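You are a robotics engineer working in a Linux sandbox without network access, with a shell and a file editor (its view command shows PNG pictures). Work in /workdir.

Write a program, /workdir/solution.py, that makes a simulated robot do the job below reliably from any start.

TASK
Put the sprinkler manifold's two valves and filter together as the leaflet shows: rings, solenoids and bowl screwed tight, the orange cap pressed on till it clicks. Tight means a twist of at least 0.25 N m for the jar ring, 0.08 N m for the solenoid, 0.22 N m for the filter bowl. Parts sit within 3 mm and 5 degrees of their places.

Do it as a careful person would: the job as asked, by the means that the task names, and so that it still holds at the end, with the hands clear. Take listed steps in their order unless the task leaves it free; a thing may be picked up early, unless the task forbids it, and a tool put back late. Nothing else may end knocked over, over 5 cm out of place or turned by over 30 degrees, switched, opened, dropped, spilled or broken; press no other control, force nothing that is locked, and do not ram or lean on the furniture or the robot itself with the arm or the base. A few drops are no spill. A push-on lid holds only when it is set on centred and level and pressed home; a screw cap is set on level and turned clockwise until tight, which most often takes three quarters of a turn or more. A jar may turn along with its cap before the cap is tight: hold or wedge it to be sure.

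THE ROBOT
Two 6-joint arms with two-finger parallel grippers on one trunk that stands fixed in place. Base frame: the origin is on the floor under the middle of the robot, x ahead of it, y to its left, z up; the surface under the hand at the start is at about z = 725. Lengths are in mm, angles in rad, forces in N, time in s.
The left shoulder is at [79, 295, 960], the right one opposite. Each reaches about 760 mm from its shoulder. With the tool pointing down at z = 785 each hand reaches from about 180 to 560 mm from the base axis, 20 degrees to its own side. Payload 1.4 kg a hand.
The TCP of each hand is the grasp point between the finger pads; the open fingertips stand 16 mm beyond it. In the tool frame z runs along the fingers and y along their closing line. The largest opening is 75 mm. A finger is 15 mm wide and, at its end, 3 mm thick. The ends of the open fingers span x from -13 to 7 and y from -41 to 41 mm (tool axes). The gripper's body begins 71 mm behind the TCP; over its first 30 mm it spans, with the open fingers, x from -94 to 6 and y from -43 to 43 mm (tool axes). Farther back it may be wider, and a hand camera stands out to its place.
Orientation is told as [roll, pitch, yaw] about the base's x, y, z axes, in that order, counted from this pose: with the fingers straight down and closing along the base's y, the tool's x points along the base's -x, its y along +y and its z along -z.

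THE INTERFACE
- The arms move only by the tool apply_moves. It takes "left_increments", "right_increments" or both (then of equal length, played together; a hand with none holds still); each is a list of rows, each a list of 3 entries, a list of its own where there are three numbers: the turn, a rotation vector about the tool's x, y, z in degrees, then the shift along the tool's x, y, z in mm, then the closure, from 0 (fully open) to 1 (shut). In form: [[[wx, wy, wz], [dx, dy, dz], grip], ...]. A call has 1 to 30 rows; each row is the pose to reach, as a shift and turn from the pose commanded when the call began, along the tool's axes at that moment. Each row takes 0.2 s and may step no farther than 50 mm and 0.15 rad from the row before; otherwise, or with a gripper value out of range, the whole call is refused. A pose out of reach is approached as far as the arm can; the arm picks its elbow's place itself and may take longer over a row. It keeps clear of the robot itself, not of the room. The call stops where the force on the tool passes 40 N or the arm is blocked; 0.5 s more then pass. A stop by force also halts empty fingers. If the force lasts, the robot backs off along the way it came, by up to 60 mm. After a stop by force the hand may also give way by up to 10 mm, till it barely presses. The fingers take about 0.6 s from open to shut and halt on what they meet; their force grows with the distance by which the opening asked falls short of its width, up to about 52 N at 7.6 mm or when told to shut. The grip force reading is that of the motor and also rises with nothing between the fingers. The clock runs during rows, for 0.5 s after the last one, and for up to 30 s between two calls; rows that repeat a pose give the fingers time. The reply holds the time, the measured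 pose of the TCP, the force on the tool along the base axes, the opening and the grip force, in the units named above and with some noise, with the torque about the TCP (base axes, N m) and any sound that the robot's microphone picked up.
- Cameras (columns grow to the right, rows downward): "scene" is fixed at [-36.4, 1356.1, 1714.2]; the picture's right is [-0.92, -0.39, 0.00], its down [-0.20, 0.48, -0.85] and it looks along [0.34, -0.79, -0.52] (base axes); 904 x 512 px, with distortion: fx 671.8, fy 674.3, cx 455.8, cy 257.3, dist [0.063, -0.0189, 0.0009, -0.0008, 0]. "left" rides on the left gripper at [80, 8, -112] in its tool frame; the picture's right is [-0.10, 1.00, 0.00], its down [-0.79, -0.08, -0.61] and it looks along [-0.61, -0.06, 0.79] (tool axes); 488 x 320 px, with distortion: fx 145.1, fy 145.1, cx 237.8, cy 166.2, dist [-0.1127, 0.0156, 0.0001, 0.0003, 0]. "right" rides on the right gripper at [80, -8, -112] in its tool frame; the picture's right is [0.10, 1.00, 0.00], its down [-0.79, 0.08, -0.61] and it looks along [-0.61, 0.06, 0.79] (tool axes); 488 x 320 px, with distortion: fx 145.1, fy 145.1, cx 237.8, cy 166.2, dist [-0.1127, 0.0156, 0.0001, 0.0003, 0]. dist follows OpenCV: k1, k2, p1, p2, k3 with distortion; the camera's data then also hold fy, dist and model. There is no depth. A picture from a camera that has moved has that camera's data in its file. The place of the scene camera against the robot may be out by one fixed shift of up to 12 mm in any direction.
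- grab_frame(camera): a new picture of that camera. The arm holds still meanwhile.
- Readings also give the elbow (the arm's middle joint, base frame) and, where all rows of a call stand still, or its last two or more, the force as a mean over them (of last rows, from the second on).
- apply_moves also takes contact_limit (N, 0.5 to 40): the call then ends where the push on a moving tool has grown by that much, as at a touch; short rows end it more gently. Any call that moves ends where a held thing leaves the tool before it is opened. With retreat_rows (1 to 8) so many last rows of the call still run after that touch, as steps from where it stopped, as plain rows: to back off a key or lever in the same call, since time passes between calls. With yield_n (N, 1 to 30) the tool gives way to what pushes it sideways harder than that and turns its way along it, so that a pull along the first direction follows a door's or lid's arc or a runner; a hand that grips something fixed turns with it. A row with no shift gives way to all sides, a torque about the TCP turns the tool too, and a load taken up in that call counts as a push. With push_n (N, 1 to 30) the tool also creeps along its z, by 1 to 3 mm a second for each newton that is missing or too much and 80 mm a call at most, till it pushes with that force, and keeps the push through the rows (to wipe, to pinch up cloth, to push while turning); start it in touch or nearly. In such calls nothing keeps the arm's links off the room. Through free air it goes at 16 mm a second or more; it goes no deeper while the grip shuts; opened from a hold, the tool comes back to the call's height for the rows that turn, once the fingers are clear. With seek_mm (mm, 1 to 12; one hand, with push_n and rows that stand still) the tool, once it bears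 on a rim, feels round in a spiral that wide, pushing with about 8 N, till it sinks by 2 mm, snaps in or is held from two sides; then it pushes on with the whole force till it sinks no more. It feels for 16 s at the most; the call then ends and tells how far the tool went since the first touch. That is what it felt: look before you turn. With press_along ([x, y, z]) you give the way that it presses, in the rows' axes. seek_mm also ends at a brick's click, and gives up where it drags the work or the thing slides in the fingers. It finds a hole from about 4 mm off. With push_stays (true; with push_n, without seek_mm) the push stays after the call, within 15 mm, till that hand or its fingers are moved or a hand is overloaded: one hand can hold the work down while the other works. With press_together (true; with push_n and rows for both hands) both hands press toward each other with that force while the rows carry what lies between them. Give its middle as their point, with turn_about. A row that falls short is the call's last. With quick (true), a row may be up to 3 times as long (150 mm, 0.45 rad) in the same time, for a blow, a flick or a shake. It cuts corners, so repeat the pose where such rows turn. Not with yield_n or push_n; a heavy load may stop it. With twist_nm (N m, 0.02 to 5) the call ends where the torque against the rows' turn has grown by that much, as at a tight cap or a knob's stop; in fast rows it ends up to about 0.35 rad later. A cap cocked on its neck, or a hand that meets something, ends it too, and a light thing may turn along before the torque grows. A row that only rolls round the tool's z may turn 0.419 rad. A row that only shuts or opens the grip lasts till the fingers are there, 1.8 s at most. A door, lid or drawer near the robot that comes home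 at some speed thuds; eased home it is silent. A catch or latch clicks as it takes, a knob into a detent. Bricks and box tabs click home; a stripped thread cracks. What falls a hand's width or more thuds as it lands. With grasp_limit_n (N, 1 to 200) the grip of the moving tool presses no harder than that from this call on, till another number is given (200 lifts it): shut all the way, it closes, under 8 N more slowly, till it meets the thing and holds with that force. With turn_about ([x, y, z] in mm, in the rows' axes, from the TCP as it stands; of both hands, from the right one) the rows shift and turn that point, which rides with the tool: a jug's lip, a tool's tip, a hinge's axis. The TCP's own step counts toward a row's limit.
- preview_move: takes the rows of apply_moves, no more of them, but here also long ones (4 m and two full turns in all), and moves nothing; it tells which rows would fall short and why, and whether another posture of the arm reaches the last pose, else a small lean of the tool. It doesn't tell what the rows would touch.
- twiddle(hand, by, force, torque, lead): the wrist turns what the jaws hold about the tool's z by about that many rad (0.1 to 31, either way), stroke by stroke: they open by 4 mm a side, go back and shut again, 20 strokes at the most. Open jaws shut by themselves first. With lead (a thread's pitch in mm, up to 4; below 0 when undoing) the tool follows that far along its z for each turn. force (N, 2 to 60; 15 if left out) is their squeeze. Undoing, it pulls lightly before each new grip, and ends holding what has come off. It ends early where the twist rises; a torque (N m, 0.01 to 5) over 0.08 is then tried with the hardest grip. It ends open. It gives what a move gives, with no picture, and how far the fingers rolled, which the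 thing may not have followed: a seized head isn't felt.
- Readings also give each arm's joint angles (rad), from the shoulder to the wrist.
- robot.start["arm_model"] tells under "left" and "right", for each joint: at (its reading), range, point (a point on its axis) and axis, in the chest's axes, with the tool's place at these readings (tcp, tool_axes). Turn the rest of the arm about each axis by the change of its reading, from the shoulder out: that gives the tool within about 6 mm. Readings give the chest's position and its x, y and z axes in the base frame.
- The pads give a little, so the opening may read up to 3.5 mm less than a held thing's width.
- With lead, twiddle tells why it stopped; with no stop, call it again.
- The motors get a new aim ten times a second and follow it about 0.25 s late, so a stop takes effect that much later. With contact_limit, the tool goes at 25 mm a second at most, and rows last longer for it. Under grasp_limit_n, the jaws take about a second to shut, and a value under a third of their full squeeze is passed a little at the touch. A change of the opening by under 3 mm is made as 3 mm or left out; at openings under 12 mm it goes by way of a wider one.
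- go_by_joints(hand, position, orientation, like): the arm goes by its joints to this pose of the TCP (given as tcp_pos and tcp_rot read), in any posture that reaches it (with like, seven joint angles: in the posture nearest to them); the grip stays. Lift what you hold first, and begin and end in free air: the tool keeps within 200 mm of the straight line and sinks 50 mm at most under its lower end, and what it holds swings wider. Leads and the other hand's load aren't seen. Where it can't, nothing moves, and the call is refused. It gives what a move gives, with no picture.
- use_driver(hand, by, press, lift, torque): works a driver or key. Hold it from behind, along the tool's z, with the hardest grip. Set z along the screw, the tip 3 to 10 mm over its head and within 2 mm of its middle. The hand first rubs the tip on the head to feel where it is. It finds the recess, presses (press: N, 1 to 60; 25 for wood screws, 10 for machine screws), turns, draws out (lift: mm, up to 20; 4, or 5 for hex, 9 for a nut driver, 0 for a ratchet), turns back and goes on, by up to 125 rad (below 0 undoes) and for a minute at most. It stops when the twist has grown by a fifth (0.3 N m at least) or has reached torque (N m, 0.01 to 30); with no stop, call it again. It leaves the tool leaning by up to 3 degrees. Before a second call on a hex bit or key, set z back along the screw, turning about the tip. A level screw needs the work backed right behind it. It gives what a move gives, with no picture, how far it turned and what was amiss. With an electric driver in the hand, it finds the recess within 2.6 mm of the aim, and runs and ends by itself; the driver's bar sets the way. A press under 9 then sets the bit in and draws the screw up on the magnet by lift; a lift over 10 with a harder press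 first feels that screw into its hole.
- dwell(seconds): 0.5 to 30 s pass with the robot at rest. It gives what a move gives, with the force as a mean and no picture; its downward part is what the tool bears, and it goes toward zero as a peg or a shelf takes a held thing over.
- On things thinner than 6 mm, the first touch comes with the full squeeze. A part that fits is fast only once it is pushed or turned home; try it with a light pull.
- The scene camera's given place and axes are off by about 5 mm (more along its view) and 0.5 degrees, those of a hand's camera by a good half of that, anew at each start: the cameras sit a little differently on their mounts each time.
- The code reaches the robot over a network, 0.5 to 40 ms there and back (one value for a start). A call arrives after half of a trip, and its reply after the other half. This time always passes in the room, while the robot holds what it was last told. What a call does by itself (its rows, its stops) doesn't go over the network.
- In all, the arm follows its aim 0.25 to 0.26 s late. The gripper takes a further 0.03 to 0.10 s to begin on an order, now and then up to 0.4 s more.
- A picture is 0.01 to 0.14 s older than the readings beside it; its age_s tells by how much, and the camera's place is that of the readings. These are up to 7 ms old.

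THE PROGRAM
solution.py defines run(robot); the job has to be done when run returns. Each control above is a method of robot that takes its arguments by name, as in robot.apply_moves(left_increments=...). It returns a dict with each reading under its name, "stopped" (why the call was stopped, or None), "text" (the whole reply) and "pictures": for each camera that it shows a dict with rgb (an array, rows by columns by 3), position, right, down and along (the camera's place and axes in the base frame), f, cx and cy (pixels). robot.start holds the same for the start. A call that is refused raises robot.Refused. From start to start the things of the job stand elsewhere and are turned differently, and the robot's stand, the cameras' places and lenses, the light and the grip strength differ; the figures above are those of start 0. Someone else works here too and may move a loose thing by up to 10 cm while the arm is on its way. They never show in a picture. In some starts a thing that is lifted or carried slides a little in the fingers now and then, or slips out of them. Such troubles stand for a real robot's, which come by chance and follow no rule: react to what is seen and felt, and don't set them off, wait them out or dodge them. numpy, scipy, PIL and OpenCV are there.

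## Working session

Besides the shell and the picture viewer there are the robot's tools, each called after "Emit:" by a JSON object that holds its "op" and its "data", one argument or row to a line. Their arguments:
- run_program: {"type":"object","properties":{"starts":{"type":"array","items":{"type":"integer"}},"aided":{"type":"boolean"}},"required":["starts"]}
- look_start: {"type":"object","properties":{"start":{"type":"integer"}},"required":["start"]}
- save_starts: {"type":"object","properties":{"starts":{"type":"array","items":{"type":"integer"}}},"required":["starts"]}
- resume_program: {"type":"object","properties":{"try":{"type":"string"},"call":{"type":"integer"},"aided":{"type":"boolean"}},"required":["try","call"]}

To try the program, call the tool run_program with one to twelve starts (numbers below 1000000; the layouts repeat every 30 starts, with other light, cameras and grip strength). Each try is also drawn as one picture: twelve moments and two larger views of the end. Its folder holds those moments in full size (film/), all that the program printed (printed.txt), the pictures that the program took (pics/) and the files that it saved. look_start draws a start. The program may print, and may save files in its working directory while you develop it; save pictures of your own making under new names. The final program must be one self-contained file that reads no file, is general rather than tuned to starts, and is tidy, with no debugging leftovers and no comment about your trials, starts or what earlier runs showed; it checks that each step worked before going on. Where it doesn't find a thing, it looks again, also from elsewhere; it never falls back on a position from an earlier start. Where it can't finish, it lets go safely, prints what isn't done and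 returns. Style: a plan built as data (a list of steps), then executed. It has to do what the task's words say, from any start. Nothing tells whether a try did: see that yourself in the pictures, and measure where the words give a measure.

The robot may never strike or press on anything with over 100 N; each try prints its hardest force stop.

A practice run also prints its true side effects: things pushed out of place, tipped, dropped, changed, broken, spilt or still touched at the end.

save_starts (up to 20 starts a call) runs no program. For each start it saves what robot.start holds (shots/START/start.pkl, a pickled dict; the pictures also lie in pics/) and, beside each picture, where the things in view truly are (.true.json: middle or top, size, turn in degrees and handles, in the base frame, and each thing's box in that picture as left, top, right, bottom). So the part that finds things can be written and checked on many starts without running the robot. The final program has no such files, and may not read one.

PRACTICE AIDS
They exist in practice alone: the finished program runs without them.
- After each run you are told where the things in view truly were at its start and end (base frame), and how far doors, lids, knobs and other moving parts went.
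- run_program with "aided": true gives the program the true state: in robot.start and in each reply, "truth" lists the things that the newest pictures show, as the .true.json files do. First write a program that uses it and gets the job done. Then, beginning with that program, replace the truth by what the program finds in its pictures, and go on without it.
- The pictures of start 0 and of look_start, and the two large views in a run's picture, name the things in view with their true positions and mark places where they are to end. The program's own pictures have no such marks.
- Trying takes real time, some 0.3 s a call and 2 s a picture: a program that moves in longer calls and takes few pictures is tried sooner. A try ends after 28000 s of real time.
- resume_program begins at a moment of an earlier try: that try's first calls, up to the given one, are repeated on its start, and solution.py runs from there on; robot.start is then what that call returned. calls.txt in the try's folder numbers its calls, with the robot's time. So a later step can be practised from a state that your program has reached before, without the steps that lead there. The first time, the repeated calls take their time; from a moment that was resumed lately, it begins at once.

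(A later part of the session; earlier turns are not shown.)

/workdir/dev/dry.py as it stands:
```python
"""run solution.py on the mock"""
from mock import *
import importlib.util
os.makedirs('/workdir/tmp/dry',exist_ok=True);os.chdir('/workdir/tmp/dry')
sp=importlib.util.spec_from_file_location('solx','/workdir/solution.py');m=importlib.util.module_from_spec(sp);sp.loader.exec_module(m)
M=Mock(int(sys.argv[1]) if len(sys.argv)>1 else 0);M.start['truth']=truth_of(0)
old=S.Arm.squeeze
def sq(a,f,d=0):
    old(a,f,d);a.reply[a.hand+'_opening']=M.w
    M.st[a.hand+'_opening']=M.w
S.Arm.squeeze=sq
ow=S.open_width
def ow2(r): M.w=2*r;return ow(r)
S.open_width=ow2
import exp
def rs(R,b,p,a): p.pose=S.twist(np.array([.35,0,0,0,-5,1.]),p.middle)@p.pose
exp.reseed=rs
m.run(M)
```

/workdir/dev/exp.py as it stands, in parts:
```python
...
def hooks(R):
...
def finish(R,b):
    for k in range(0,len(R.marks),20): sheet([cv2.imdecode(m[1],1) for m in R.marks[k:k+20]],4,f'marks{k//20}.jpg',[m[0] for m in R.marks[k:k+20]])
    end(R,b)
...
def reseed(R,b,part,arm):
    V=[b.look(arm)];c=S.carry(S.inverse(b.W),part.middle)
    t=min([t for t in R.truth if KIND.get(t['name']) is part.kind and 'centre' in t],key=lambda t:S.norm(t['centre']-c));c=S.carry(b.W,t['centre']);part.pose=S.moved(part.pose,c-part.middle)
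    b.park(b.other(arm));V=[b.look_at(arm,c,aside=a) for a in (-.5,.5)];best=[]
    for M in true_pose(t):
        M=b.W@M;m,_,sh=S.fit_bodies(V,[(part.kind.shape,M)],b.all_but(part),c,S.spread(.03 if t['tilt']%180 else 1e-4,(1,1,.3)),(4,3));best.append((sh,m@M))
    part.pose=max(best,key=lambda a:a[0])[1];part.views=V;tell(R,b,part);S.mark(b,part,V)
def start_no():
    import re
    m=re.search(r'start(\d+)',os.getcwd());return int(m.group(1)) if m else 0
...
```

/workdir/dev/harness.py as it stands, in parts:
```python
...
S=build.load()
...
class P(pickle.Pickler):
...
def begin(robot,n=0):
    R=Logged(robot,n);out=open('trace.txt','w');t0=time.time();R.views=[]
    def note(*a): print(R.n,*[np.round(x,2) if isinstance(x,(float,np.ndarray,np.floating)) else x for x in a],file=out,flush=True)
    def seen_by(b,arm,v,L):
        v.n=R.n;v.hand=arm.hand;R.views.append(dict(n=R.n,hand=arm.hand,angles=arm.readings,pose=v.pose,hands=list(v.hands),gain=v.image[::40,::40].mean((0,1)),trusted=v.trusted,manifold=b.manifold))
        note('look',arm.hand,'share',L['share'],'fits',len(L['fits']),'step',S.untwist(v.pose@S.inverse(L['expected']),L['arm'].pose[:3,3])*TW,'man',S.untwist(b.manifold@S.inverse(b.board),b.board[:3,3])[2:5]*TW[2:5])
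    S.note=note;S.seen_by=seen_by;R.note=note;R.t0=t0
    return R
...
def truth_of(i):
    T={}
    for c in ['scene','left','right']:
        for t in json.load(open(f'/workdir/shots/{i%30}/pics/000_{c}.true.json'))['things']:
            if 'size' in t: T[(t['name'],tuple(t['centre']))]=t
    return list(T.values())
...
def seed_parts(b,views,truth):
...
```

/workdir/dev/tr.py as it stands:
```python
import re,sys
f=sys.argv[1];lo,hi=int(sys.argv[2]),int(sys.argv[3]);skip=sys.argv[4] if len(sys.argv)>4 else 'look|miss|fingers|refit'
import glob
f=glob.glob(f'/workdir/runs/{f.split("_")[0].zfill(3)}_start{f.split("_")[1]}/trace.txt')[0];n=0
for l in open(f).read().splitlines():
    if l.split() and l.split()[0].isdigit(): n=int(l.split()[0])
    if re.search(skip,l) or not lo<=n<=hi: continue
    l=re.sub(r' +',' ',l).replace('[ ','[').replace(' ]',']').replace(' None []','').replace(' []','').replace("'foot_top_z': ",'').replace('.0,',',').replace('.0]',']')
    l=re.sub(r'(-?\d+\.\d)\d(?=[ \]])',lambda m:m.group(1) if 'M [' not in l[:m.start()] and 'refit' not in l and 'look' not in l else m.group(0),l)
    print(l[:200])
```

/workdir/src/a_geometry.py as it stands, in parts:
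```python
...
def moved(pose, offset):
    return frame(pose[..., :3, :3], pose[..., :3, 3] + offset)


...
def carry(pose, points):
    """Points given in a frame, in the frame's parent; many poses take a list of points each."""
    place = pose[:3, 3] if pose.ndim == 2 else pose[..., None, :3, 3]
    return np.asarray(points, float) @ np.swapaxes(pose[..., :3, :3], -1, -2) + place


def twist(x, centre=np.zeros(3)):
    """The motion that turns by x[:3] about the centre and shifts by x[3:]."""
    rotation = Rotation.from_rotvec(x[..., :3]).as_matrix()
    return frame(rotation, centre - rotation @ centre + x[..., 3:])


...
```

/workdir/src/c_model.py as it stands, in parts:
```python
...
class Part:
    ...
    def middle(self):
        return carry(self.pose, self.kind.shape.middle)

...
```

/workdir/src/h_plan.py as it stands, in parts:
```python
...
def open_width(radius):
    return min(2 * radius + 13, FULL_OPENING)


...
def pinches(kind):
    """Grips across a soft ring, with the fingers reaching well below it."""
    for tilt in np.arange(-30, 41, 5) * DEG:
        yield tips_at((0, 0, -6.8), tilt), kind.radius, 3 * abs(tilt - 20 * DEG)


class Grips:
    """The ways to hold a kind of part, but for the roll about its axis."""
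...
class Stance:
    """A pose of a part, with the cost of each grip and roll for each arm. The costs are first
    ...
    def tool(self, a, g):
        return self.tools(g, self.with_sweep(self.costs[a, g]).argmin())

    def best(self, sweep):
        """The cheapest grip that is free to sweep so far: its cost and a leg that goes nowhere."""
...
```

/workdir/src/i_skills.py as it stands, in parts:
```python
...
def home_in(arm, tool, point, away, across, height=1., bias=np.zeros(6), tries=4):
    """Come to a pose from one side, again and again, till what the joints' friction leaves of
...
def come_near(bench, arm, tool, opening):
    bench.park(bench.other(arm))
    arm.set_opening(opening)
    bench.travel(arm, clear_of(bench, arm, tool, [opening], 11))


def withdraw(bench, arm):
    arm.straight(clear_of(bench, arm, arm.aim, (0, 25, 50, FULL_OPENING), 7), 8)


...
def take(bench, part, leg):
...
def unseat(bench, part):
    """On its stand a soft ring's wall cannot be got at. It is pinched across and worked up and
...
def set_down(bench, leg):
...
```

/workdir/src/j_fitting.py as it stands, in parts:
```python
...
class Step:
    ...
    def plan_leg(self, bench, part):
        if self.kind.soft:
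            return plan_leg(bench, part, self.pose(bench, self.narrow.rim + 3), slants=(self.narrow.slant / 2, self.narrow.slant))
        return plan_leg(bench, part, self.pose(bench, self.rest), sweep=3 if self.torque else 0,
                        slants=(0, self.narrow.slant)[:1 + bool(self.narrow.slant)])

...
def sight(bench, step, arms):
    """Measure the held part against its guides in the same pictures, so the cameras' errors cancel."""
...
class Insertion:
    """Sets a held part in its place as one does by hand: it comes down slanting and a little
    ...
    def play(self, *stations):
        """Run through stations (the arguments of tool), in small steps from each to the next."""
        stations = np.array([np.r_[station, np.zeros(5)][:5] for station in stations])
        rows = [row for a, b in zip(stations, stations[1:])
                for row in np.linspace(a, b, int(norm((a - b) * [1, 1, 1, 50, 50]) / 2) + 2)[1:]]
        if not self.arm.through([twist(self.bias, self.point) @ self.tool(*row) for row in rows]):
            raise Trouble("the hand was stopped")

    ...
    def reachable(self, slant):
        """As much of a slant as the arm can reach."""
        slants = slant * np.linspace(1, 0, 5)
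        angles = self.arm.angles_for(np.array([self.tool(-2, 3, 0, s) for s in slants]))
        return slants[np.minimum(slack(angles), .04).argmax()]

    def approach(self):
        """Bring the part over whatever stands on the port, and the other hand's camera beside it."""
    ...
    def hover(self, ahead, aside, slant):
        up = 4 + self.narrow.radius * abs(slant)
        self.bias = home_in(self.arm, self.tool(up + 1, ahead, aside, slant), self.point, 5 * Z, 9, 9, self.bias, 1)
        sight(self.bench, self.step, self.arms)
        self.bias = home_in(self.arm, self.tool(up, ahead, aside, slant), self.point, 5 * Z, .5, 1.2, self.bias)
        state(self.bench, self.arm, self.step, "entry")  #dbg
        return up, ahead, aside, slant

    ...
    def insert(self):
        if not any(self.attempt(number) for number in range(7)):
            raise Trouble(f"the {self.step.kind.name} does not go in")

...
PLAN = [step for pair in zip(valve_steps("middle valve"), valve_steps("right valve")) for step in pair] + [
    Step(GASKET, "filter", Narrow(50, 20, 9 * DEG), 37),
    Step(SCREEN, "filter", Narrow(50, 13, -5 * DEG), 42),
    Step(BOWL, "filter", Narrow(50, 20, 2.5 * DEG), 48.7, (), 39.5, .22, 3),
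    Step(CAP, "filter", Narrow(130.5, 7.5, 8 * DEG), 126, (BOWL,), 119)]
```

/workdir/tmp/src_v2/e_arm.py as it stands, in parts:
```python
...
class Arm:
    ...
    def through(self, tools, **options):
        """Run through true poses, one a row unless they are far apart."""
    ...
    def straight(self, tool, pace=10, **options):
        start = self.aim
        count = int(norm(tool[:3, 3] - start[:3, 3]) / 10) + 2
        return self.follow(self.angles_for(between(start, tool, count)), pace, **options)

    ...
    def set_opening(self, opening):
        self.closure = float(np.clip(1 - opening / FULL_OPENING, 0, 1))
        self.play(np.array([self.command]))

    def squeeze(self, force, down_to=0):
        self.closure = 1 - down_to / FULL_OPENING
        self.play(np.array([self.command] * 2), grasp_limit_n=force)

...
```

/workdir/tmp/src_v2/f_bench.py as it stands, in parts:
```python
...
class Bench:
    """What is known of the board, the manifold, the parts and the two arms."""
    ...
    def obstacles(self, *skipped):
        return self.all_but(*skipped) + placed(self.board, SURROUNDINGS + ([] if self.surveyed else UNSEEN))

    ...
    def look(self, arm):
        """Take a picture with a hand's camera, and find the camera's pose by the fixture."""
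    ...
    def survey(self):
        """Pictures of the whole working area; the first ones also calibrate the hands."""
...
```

```bash
cd /workdir; cat > dev/gs.sh <<'E'
r=$1; shift
for s in "$@"; do echo "== $s"; python /workdir/dev/tr.py ${r}_$s 0 2000 'look|miss|fingers |refit|guide|hold|board|over|wall|RESULT|hover|worked' | sed -E 's/stopped (right|left) stopped in //; s/\(.* hand\): the held thing left the tool.*/LEFT/; s/TRUTH gasket//; s/ yaw.*//; s/^[0-9]+ //; s/plan gasket \[\(.(r|l)[a-z]*., (-?[0-9]+).*/PLAN \1\2/; s/lag.*Fz/Fz/; s/row [0-9]+ //' | grep -v '^LEFT' | tr '\n' '|' | cut -c1-800; echo; done
E
bash dev/gs.sh 17 0 2 3 4 9 10 15 24 29; python - <<'E'
import cv2,numpy as np
a=[cv2.imread(f'runs/017_start{s}/marks0.jpg') for s in (4,29)]
print([x.shape for x in a]);cv2.imwrite('tmp/a.png',np.vstack([x[200:] for x in a]))
E
```

```text
== 0
 [577, -159, 748] tilt 21|PLAN r10|PLAN r10|shut 3.1 4.6 16.6| [578, -158, 764] tilt 19| [345, -55, 727] tilt 0|PLAN l35|shut 3.1 4.6 9.7| [345, -54, 745] tilt 0| [631, 135, 795] tilt 9|entry [-1.7 -2.5 57.3 -2.7 -8.4] Fz 1.0|hooked [0.7 1.7 50.4 -2.6 -7.7] Fz 1.2|hooked seen [0.0 -1.0 50.9 -1.9 -7.9] Fz 1.2|levelled [1.1 1.4 50.4 -1.0 -2.6] Fz 4.5|hooked seen [0. -1.4 51.6 -0.5 -3.0] Fz 4.5| [631, 134, 789] tilt 4| [631, 134, 789] tilt 3| [631, 134, 789] tilt 3|

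== 2
 [522, -304, 748] tilt 21|PLAN r35|PLAN r35|shut 3.2 4.6 15.2| [523, -305, 767] tilt 20| [580, -14, 797] tilt 9|entry [-2.4 2.3 57.1 -4.0 7.9] Fz 1.6|hooked [1.6 -0.0 49.6 -4.2 6.8] Fz 2.3|hooked seen [-0.8 4.4 50.5 -4.0 5.5] Fz 2.3|levelled [0.4 1.8 51.1 -1.3 1.6] Fz 3.9|hooked seen [-0.6 4.0 51.4 -2.0 1.3] Fz 3.9| [579, -11, 790] tilt 2| [579, -11, 790] tilt 1| [579, -11, 790] tilt 1|

== 3
 [541, -255, 748] tilt 21|PLAN r40|PLAN r40|shut 3.6 4.6 15.3| [541, -254, 767] tilt 18| [580, 35, 795] tilt 8|entry [-1.8 2.7 57.8 -4.4 7.9] Fz 1.9|hooked [3.2 -0.6 50.6 -4.7 6.7] Fz 3.2|hooked seen [0.7 1.3 51.2 -4.3 6.5] Fz 3.2|levelled [2.7 -0.5 51.5 -1.9 2.1] Fz 7.2|hooked seen [1.3 0.8 51.3 -1.8 3.5] Fz 7.2| [581, 37, 790] tilt 4| [582, 37, 787] tilt 8| [582, 37, 787] tilt 8|

== 4
 [535, -316, 748] tilt 21|PLAN r35|PLAN r35|shut 3.5 4.6 11.0| [535, -316, 766] tilt 21| [581, -15, 796] tilt 9|entry [1.7 -2. 58.3 4.2 -7.9] Fz 2.1|hooked [-0.6 2.7 49.7 3.8 -7.7] Fz 2.1|hooked seen [1.1 -0.3 50.6 4.1 -7.2] Fz 2.1|levelled [0.3 2.6 51.4 -0.2 -0.8] Fz 7.1|hooked seen [1.5 -1.3 50.9 0.0 -1.6] Fz 7.1| [581, -14, 788] tilt 6| [581, -14, 788] tilt 6| [581, -14, 788] tilt 6|

== 9
 [528, -158, 748] tilt 20|PLAN r50|PLAN r50|shut 3.0 4.6 16.9| [529, -158, 767] tilt 21| [580, 138, 798] tilt 9|entry [-2.3 2.2 57.6 -5.7 7.0] Fz 0.1|hooked [1.0 -0.2 49.8 -5.5 6.3] Fz 0.7|hooked seen [-2.6 3.6 50.9 -4.2 5.9] Fz 0.7|levelled [-1.0 2.2 49.8 -2.7 2.8] Fz 3.2|hooked seen [-2.2 2.5 52.2 -1.7 2.1] Fz 3.2| [579, 140, 790] tilt 2| [579, 139, 790] tilt 2| [579, 139, 790] tilt 2|

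== 10
 [526, -199, 748] tilt 21|PLAN r45|PLAN r45|shut 2.9 4.6 18.2| [526, -198, 767] tilt 20| [579, 87, 796] tilt 9|entry [-1.3 3. 58.4 -5.9 6.8] Fz 1.5|hooked [2.2 -0.9 50.7 -5.5 6.0] Fz 1.9|hooked seen [0.1 2.4 51.9 -5.0 5.7] Fz 1.9|levelled [2. 0.3 50.0 -3.3 3.0] Fz 4.3|hooked seen [0.5 0.3 50.3 2.5 7.8] Fz 4.3| [581, 88, 789] tilt 2| [581, 88, 789] tilt 2| [581, 88, 789] tilt 2|

== 15
 [533, -251, 748] tilt 21|PLAN r40|PLAN r40|shut 3.2 4.6 17.3| [535, -250, 767] tilt 21| [580, 37, 796] tilt 9|entry [-1.7 2.6 58.1 -4.3 7.7] Fz 1.2|hooked [1.4 -0.5 49.7 -4.5 6.9] Fz 1.3|hooked seen [-1.2 3.5 51.5 -3.6 6.4] Fz 1.3|levelled [4.4 -1.5 51.8 -1.3 0.4] Fz 2.4|hooked seen [4.4 0.0 52.6 -0.2 1.1] Fz 2.4| [585, 36, 790] tilt 2| [585, 37, 787] tilt 15| [585, 37, 787] tilt 15|

== 24
 [587, -141, 747] tilt 20|PLAN r60|PLAN r60|shut 0.0 4.6 0.1| [581, -152, 748] tilt 21| [581, -154, 748] tilt 21|PLAN l40|shut 3.5 4.6 17.3| [580, -152, 765] tilt 18| [629, 137, 796] tilt 7|entry [0.7 2.9 57.8 3.1 8.5] Fz 1.4|hooked [1.1 -2.9 51. 2.3 8.] Fz 3.8|hooked seen [1.5 0. 52.6 3.7 7.5] Fz 3.8|levelled [2.2 -7.4 50.6 -0.5 2.] Fz 3.6|hooked seen [2.6 -6.0 51.9 -0.9 0.3] Fz 3.6| [633, 130, 790] tilt 7| [635, 132, 786] tilt 28| [635, 132, 786] tilt 28|

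== 29
 [527, -208, 748] tilt 21|PLAN r45|PLAN r45|shut 3.4 4.6 15.8| [529, -208, 767] tilt 20| [580, 86, 796] tilt 9|entry [-2.1 1.9 56.1 -5.7 7.3] Fz 1.6|hooked [1.5 -1.6 49.5 -5.2 6.4] Fz 2.3|hooked seen [-2.1 2.9 50.5 -4.7 6.6] Fz 2.3|levelled [0.4 -0.0 50.4 -1.3 1.4] Fz 5.5|hooked seen [-1.3 2.1 51.8 -1.2 1.6] Fz 5.5| [579, 88, 789] tilt 2| [579, 88, 789] tilt 2| [579, 88, 789] tilt 2|

[(600, 1600, 3), (600, 1600, 3)]
```

View /workdir/tmp/a.png

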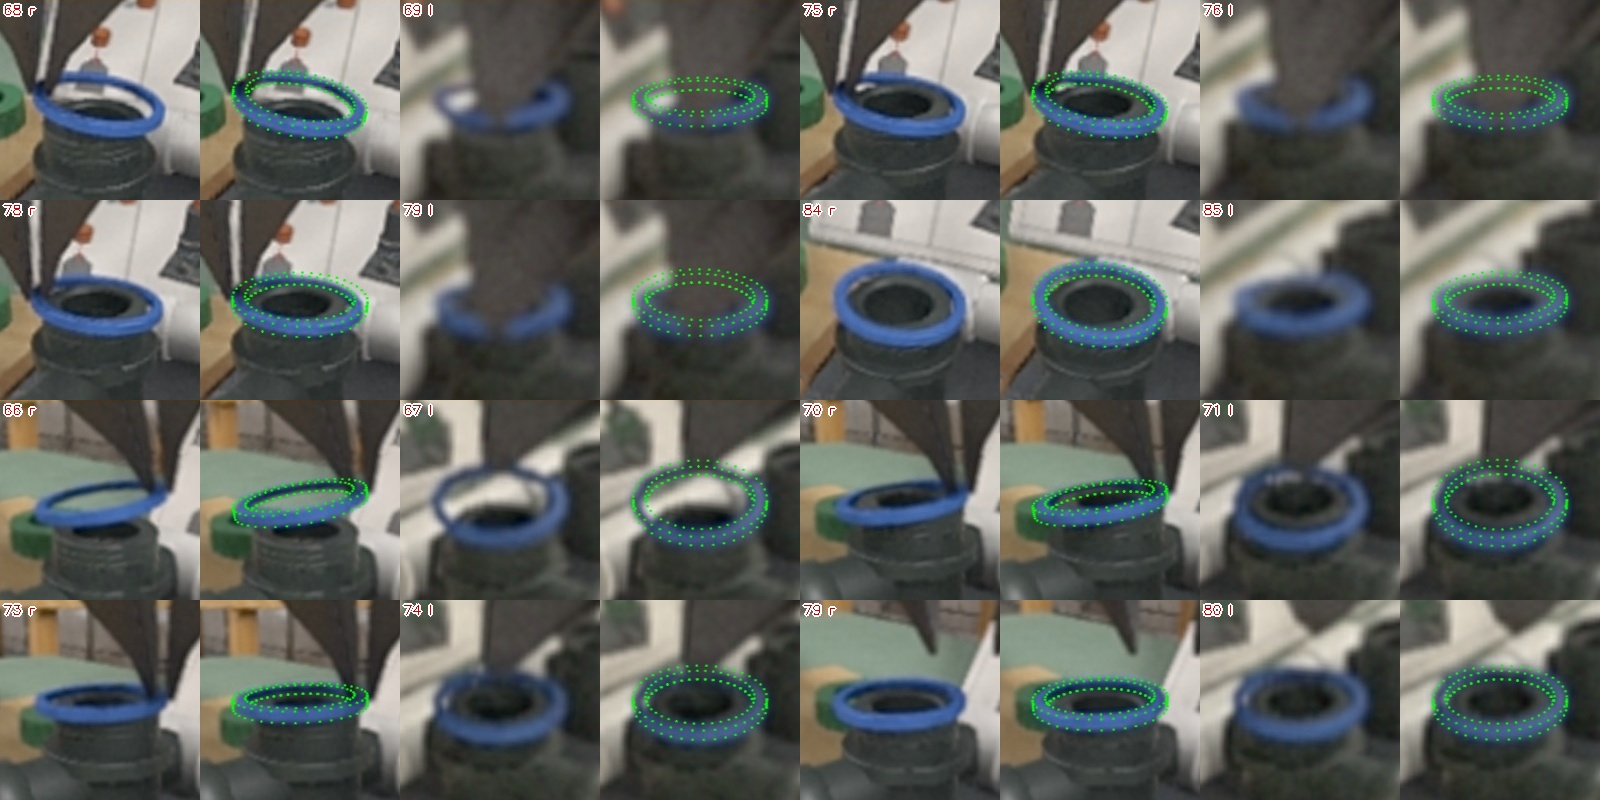

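```bash
cd /workdir/dev; cat > gx.py <<'E'
from exp import *
DEG=S.DEG;Z=S.Z
def gt(R):
    g=[t for t in R.truth if t['name']=='gasket'][0];p=np.array(g['centre'])-R.port;return f"({p[0]:.0f},{p[1]:.0f},{p[2]:.0f})t{g['tilt']}"
def seated(R): return [t for t in R.truth if t['name']=='gasket'][0]['centre'][2]<780
def place(R,b,step,part,o):
    for k in range(5):
        leg=step.plan_leg(b,part);arm=leg.arm
        try: S.take(b,part,leg)
        except S.Trouble as e:
            R.note(e);arm.set_opening(S.open_width(leg.radius)+8);arm.part=None;S.withdraw(b,arm);reseed(R,b,part,arm);continue
        if leg.last: break
        S.set_down(b,leg)
    I=S.Insertion(b,step,arm,leg.put);I.approach();slant=I.reachable(step.narrow.slant);up=o['up'];pull=o['pull']
    I.play(I.hover(-2,0,slant),(up,-2,0,slant),(up,pull,0,slant));last=(up,pull,0,slant)
    for k in range(3):
        S.sight(b,step,I.arms);M=arm.pose@arm.hold;e=M[:3,3]-I.point;a,s=e@I.forward,e@I.across
        R.note('X hooked',np.array([a,s,e[2]]),gt(R))
        if a>-.9 and abs(s)<.6 or k==2: break
        nxt=(up,last[1]+max(-a-.3,0)*.9,last[2]-s*.9,slant);I.play(last,nxt);last=nxt
    I.play(last,(o['down'],last[1],last[2],o['slant']*DEG));S.sight(b,step,I.arms);M=arm.pose@arm.hold;e=M[:3,3]-I.point;R.note('X level',np.array([e@I.forward,e@I.across,e[2]]),gt(R))
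    arm.set_opening(20);arm.part=None;part.pose=M;S.withdraw(b,arm);b.look(I.arms[-1]);R.note('X released',gt(R))
def ring_tool(b,step,part):
    pose=step.pose(b,50);st=S.Stance(b,S.Grips(S.pinches(part.kind)),pose,b.obstacles(part));off=(part.middle-pose[:3,3])*[1,1,0]
    st.costs+=(.8*abs(st.rolled[:,:3,0]@off)).astype(np.float32)
    return st.best(1)[1]
def seat(R,b,step,part,mode,o):
    leg=ring_tool(b,step,part);arm=leg.arm;c=step.pose(b,50)[:3,3];tool=S.moved(leg.take,(6.8-o['tips'])*Z)
    S.come_near(b,arm,tool,66);b.look(arm);bias=S.home_in(arm,S.moved(tool,9*Z),c,5*Z,9,9,tries=1);b.look(arm)
    bias=S.home_in(arm,tool,c,5*Z,.4,1,bias);off=(part.middle-c)
    arm.squeeze(8,o['width']);R.note('X pinch off',np.array([off@tool[:3,1],off@np.cross(tool[:3,1],Z)]),arm['opening'],arm['gripper_force'],gt(R));base=arm.aim
    if mode=='nip':
        sh=np.arange(1,31)/30;turns=np.arccos(np.cos(6*np.pi*sh))/np.pi*o['swing']*DEG
        arm.through(S.twist(np.c_[np.outer(-turns,Z),np.outer(-sh*(12-o['tips']),Z)],c)@base);R.note('X nip',arm['opening'],arm['gripper_force'],gt(R))
        arm.set_opening(66);S.withdraw(b,arm)
    else:
        arm.set_opening(66);R.note('X open',gt(R));top=S.moved(tool,(o['tips']+8)*Z);arm.straight(top,5);arm.set_opening(43.5)
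        bias=S.home_in(arm,top,c,5*Z,.6,1);base=arm.aim;sh=np.arange(1,31)/30;r=o['dither']*np.clip(sh*4-1,0,1)
        arm.through(S.moved(base,np.c_[r*np.cos(sh*20),r*np.sin(sh*20),-np.minimum(sh*30,8+o['press'])]));R.note('X tamp',arm['opening'],S.carry(arm.pose,S.CORNERS[:2])[:,2].min()-c[2],gt(R))
        arm.straight(top,5);S.withdraw(b,arm)
    b.look(arm);R.note('X after',mode,gt(R));return arm
def trial(R,b,o,n):
    step=S.PLAN[12];part=[p for p in b.parts if p.kind is S.GASKET][0];g=[t for t in truth_of(n) if t['name']=='gasket'][0]['centre'];R.port=np.array([g[0]+48,g[1]+298,787])
    for k in range(5):
        S.unseat(b,part);reseed(R,b,part,b.arms[1])
        try: step.plan_leg(b,part);break
        except S.Trouble: pass
    S.DEEPER[0]=o['deeper'];place(R,b,step,part,o)
    for mode in o['modes']:
        if seated(R): break
        reseed(R,b,part,b.arms[part.middle[1]<30]);seat(R,b,step,part,mode,o)
E
sed -i 's/Narrow(50, 20, 9 \* DEG), 37/Narrow(50, 20, 12 * DEG), 37/' ../src/j_fitting.py
cat > ../solution.py <<'E'
import sys
sys.path.insert(0,'/workdir/dev')
from gx import *
def run(robot):
    R=begin(robot);hooks(R);b=None;n=start_no()
    o=dict(up=1.5,pull=2,down=-2,slant=4,deeper=0,tips=3,width=48.5,swing=10,dither=2,press=4,modes=['nip','nip','tamp','tamp'])
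    T=['tamp','tamp','nip','nip']
    o.update({0:{},2:dict(width=47),3:dict(modes=T),4:dict(modes=T,dither=0,press=7),9:dict(swing=0,slant=6),10:dict(modes=T,dither=3.5,slant=6),15:dict(width=49.5,down=-1,slant=2),24:dict(modes=T,deeper=-.6),29:dict(deeper=-.6,tips=1.5)}[n])
    try:
        b=S.Bench(R);V=b.survey();seed_parts(b,V,truth_of(n));del V
        trial(R,b,o,n)
    except Exception: R.note(traceback.format_exc())
    finally: finish(R,b)
E
sed -i 's/^exp.reseed=rs/exp.reseed=rs\nimport gx;gx.reseed=rs;gx.seated=lambda R:False/' dry.py; timeout 500 python dry.py 2>&1 | tail -5; grep -v "look\|miss\|refit\|guide\|hold" ../tmp/dry/trace.txt | cut -c1-200 | tail -22
```

```text
40 worked 42.2 0.0 tip 6.56 ([582.0, -162.0, 747.0], 0, -90.0)
41 worked 42.2 0.0 tip 8.56 ([582.0, -162.0, 747.0], 0, -90.0)
42 worked 42.2 0.0 tip 10.56 ([582.0, -162.0, 747.0], 0, -90.0)
43 worked 42.2 0.0 tip 12.56 ([582.0, -162.0, 747.0], 0, -90.0)
44 worked 42.2 0.0 tip 14.56 ([582.0, -162.0, 747.0], 0, -90.0)
46 plan gasket [('right', 60, 6.3, [-0.0, 0.0, 1.0, 612.0, 142.0, 790.0])]
46 plan gasket [('right', 60, 6.3, [-0.0, 0.0, 1.0, 612.0, 142.0, 790.0])]
51 shut 4.6 4.6 0.0
61 entry [ 1.29 -1.53 58.19  7.66 -9.12] lag [ 0. -0. -0.] Fz -0.2
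64 X hooked [2.46 0.01 0.37] (-48,-298,-40)t0
67 X level [ 2.09  0.09 -2.48] (-48,-298,-40)t0
70 X released (-48,-298,-40)t0
70 Traceback (most recent call last):
  File "/workdir/solution.py", line 11, in run
    trial(R,b,o,n)
    ~~~~~^^^^^^^^^
  File "/workdir/dev/gx.py", line 51, in trial
    reseed(R,b,part,b.arms[part.middle[1]<30]);seat(R,b,step,part,mode,o)
                    ~~~~~~^^^^^^^^^^^^^^^^^^^
TypeError: list indices must be integers or slices, not numpy.bool

70 wall 11 robot 5 cpu 11
```

```bash
cd /workdir; ls; wc -l src/*.py dev/*.py; cat dev/gx.py; cat solution.py
```

```text
dev
pics
runs
shots
solution.py
src
start0
tmp
   108 src/a_geometry.py
   145 src/b_shapes.py
   132 src/c_model.py
   155 src/d_vision.py
   297 src/e_arm.py
   267 src/f_bench.py
   255 src/h_plan.py
   165 src/i_skills.py
   263 src/j_fitting.py
    92 dev/ba.py
    12 dev/build.py
    19 dev/dry.py
   113 dev/e1.py
     5 dev/ed.py
    94 dev/exp.py
    51 dev/gx.py
    99 dev/harness.py
    34 dev/kin.py
    32 dev/leaf.py
    31 dev/mock.py
    42 dev/model.py
    30 dev/rig.py
    13 dev/t1.py
    59 dev/t10.py
    12 dev/t11.py
    11 dev/t12.py
    11 dev/t13.py
     2 dev/t14.py
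    12 dev/t15.py
    16 dev/t16.py
    23 dev/t17.py
    12 dev/t18.py
    10 dev/t19.py
    12 dev/t2.py
     7 dev/t20.py
    14 dev/t21.py
    17 dev/t22.py
    14 dev/t23.py
    11 dev/t24.py
    14 dev/t25.py
    16 dev/t26.py
    23 dev/t3.py
    10 dev/t30.py
    30 dev/t4.py
    14 dev/t5.py
    42 dev/t6.py
    12 dev/t7.py
    55 dev/t8.py
    15 dev/t9.py
    10 dev/tr.py
    12 dev/tt.py
    39 dev/util.py
   162 dev/vis.py
  3151 total
from exp import *
DEG=S.DEG;Z=S.Z
def gt(R):
    g=[t for t in R.truth if t['name']=='gasket'][0];p=np.array(g['centre'])-R.port;return f"({p[0]:.0f},{p[1]:.0f},{p[2]:.0f})t{g['tilt']}"
def seated(R): return [t for t in R.truth if t['name']=='gasket'][0]['centre'][2]<780
def place(R,b,step,part,o):
    for k in range(5):
        leg=step.plan_leg(b,part);arm=leg.arm
        try: S.take(b,part,leg)
        except S.Trouble as e:
            R.note(e);arm.set_opening(S.open_width(leg.radius)+8);arm.part=None;S.withdraw(b,arm);reseed(R,b,part,arm);continue
        if leg.last: break
        S.set_down(b,leg)
    I=S.Insertion(b,step,arm,leg.put);I.approach();slant=I.reachable(step.narrow.slant);up=o['up'];pull=o['pull']
    I.play(I.hover(-2,0,slant),(up,-2,0,slant),(up,pull,0,slant));last=(up,pull,0,slant)
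    for k in range(3):
        S.sight(b,step,I.arms);M=arm.pose@arm.hold;e=M[:3,3]-I.point;a,s=e@I.forward,e@I.across
        R.note('X hooked',np.array([a,s,e[2]]),gt(R))
        if a>-.9 and abs(s)<.6 or k==2: break
        nxt=(up,last[1]+max(-a-.3,0)*.9,last[2]-s*.9,slant);I.play(last,nxt);last=nxt
    I.play(last,(o['down'],last[1],last[2],o['slant']*DEG));S.sight(b,step,I.arms);M=arm.pose@arm.hold;e=M[:3,3]-I.point;R.note('X level',np.array([e@I.forward,e@I.across,e[2]]),gt(R))
    arm.set_opening(20);arm.part=None;part.pose=M;S.withdraw(b,arm);b.look(I.arms[-1]);R.note('X released',gt(R))
def ring_tool(b,step,part):
    pose=step.pose(b,50);st=S.Stance(b,S.Grips(S.pinches(part.kind)),pose,b.obstacles(part));off=(part.middle-pose[:3,3])*[1,1,0]
    st.costs+=(.8*abs(st.rolled[:,:3,0]@off)).astype(np.float32)
    return st.best(1)[1]
def seat(R,b,step,part,mode,o):
    leg=ring_tool(b,step,part);arm=leg.arm;c=step.pose(b,50)[:3,3];tool=S.moved(leg.take,(6.8-o['tips'])*Z)
    S.come_near(b,arm,tool,66);b.look(arm);bias=S.home_in(arm,S.moved(tool,9*Z),c,5*Z,9,9,tries=1);b.look(arm)
    bias=S.home_in(arm,tool,c,5*Z,.4,1,bias);off=(part.middle-c)
    arm.squeeze(8,o['width']);R.note('X pinch off',np.array([off@tool[:3,1],off@np.cross(tool[:3,1],Z)]),arm['opening'],arm['gripper_force'],gt(R));base=arm.aim
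    if mode=='nip':
        sh=np.arange(1,31)/30;turns=np.arccos(np.cos(6*np.pi*sh))/np.pi*o['swing']*DEG
        arm.through(S.twist(np.c_[np.outer(-turns,Z),np.outer(-sh*(12-o['tips']),Z)],c)@base);R.note('X nip',arm['opening'],arm['gripper_force'],gt(R))
        arm.set_opening(66);S.withdraw(b,arm)
    else:
        arm.set_opening(66);R.note('X open',gt(R));top=S.moved(tool,(o['tips']+8)*Z);arm.straight(top,5);arm.set_opening(43.5)
        bias=S.home_in(arm,top,c,5*Z,.6,1);base=arm.aim;sh=np.arange(1,31)/30;r=o['dither']*np.clip(sh*4-1,0,1)
        arm.through(S.moved(base,np.c_[r*np.cos(sh*20),r*np.sin(sh*20),-np.minimum(sh*30,8+o['press'])]));R.note('X tamp',arm['opening'],S.carry(arm.pose,S.CORNERS[:2])[:,2].min()-c[2],gt(R))
        arm.straight(top,5);S.withdraw(b,arm)
    b.look(arm);R.note('X after',mode,gt(R));return arm
def trial(R,b,o,n):
    step=S.PLAN[12];part=[p for p in b.parts if p.kind is S.GASKET][0];g=[t for t in truth_of(n) if t['name']=='gasket'][0]['centre'];R.port=np.array([g[0]+48,g[1]+298,787])
    for k in range(5):
        S.unseat(b,part);reseed(R,b,part,b.arms[1])
        try: step.plan_leg(b,part);break
        except S.Trouble: pass
    S.DEEPER[0]=o['deeper'];place(R,b,step,part,o)
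    for mode in o['modes']:
        if seated(R): break
        reseed(R,b,part,b.arms[part.middle[1]<30]);seat(R,b,step,part,mode,o)
import sys
sys.path.insert(0,'/workdir/dev')
from gx import *
def run(robot):
    R=begin(robot);hooks(R);b=None;n=start_no()
    o=dict(up=1.5,pull=2,down=-2,slant=4,deeper=0,tips=3,width=48.5,swing=10,dither=2,press=4,modes=['nip','nip','tamp','tamp'])
    T=['tamp','tamp','nip','nip']
    o.update({0:{},2:dict(width=47),3:dict(modes=T),4:dict(modes=T,dither=0,press=7),9:dict(swing=0,slant=6),10:dict(modes=T,dither=3.5,slant=6),15:dict(width=49.5,down=-1,slant=2),24:dict(modes=T,deeper=-.6),29:dict(deeper=-.6,tips=1.5)}[n])
    try:
        b=S.Bench(R);V=b.survey();seed_parts(b,V,truth_of(n));del V
        trial(R,b,o,n)
    except Exception: R.note(traceback.format_exc())
    finally: finish(R,b)
```

```bash
cd /workdir; sed -i 's/b.arms\[part.middle\[1\]<30\]/b.arms[int(part.middle[1]<30)]/' dev/gx.py; cd dev; timeout 500 python dry.py 2>&1 | tail -5; tail -20 ../tmp/dry/trace.txt
```

```text
97 miss [-0.    0.   -0.   -0.01  0.01  0.03]
98 look left share 0.77 fits 1 step [-0.    0.01  0.   -0.01  0.    0.  ] man [-0.01  0.02  0.1 ]
99 miss [-0.    0.   -0.   -0.01  0.01 -0.  ]
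100 X pinch off [-13.62  -1.27] 50.2 0.0 (-48,-298,-40)t0
101 X open (-48,-298,-40)t0
104 miss [ 0.  0. -0. -0.  0. -0.]
105 X tamp 43.5 -4.01 (-48,-298,-40)t0
108 look left share 0.77 fits 1 step [ 0.01 -0.01  0.01 -0.04 -0.02  0.05] man [-0.01  0.01  0.1 ]
108 X after tamp (-48,-298,-40)t0
111 look left share 0.77 fits 1 step [-0.01  0.   -0.02 -0.01  0.07  0.03] man [-0.01  0.02  0.11]
112 miss [-0.   -0.   -0.    0.    0.01  0.05]
113 look left share 0.77 fits 1 step [-0.    0.01  0.    0.01 -0.    0.02] man [-0.    0.01  0.11]
114 miss [-0.    0.   -0.   -0.01  0.   -0.02]
115 X pinch off [-18.64  -1.25] 50.2 0.0 (-48,-298,-40)t0
116 X open (-48,-298,-40)t0
119 miss [ 0.  0. -0. -0.  0. -0.]
120 X tamp 43.5 -4.01 (-48,-298,-40)t0
123 look left share 0.76 fits 1 step [-0.01 -0.02  0.02 -0.08  0.07  0.06] man [-0.    0.01  0.1 ]
123 X after tamp (-48,-298,-40)t0
123 wall 15 robot 7 cpu 15
```

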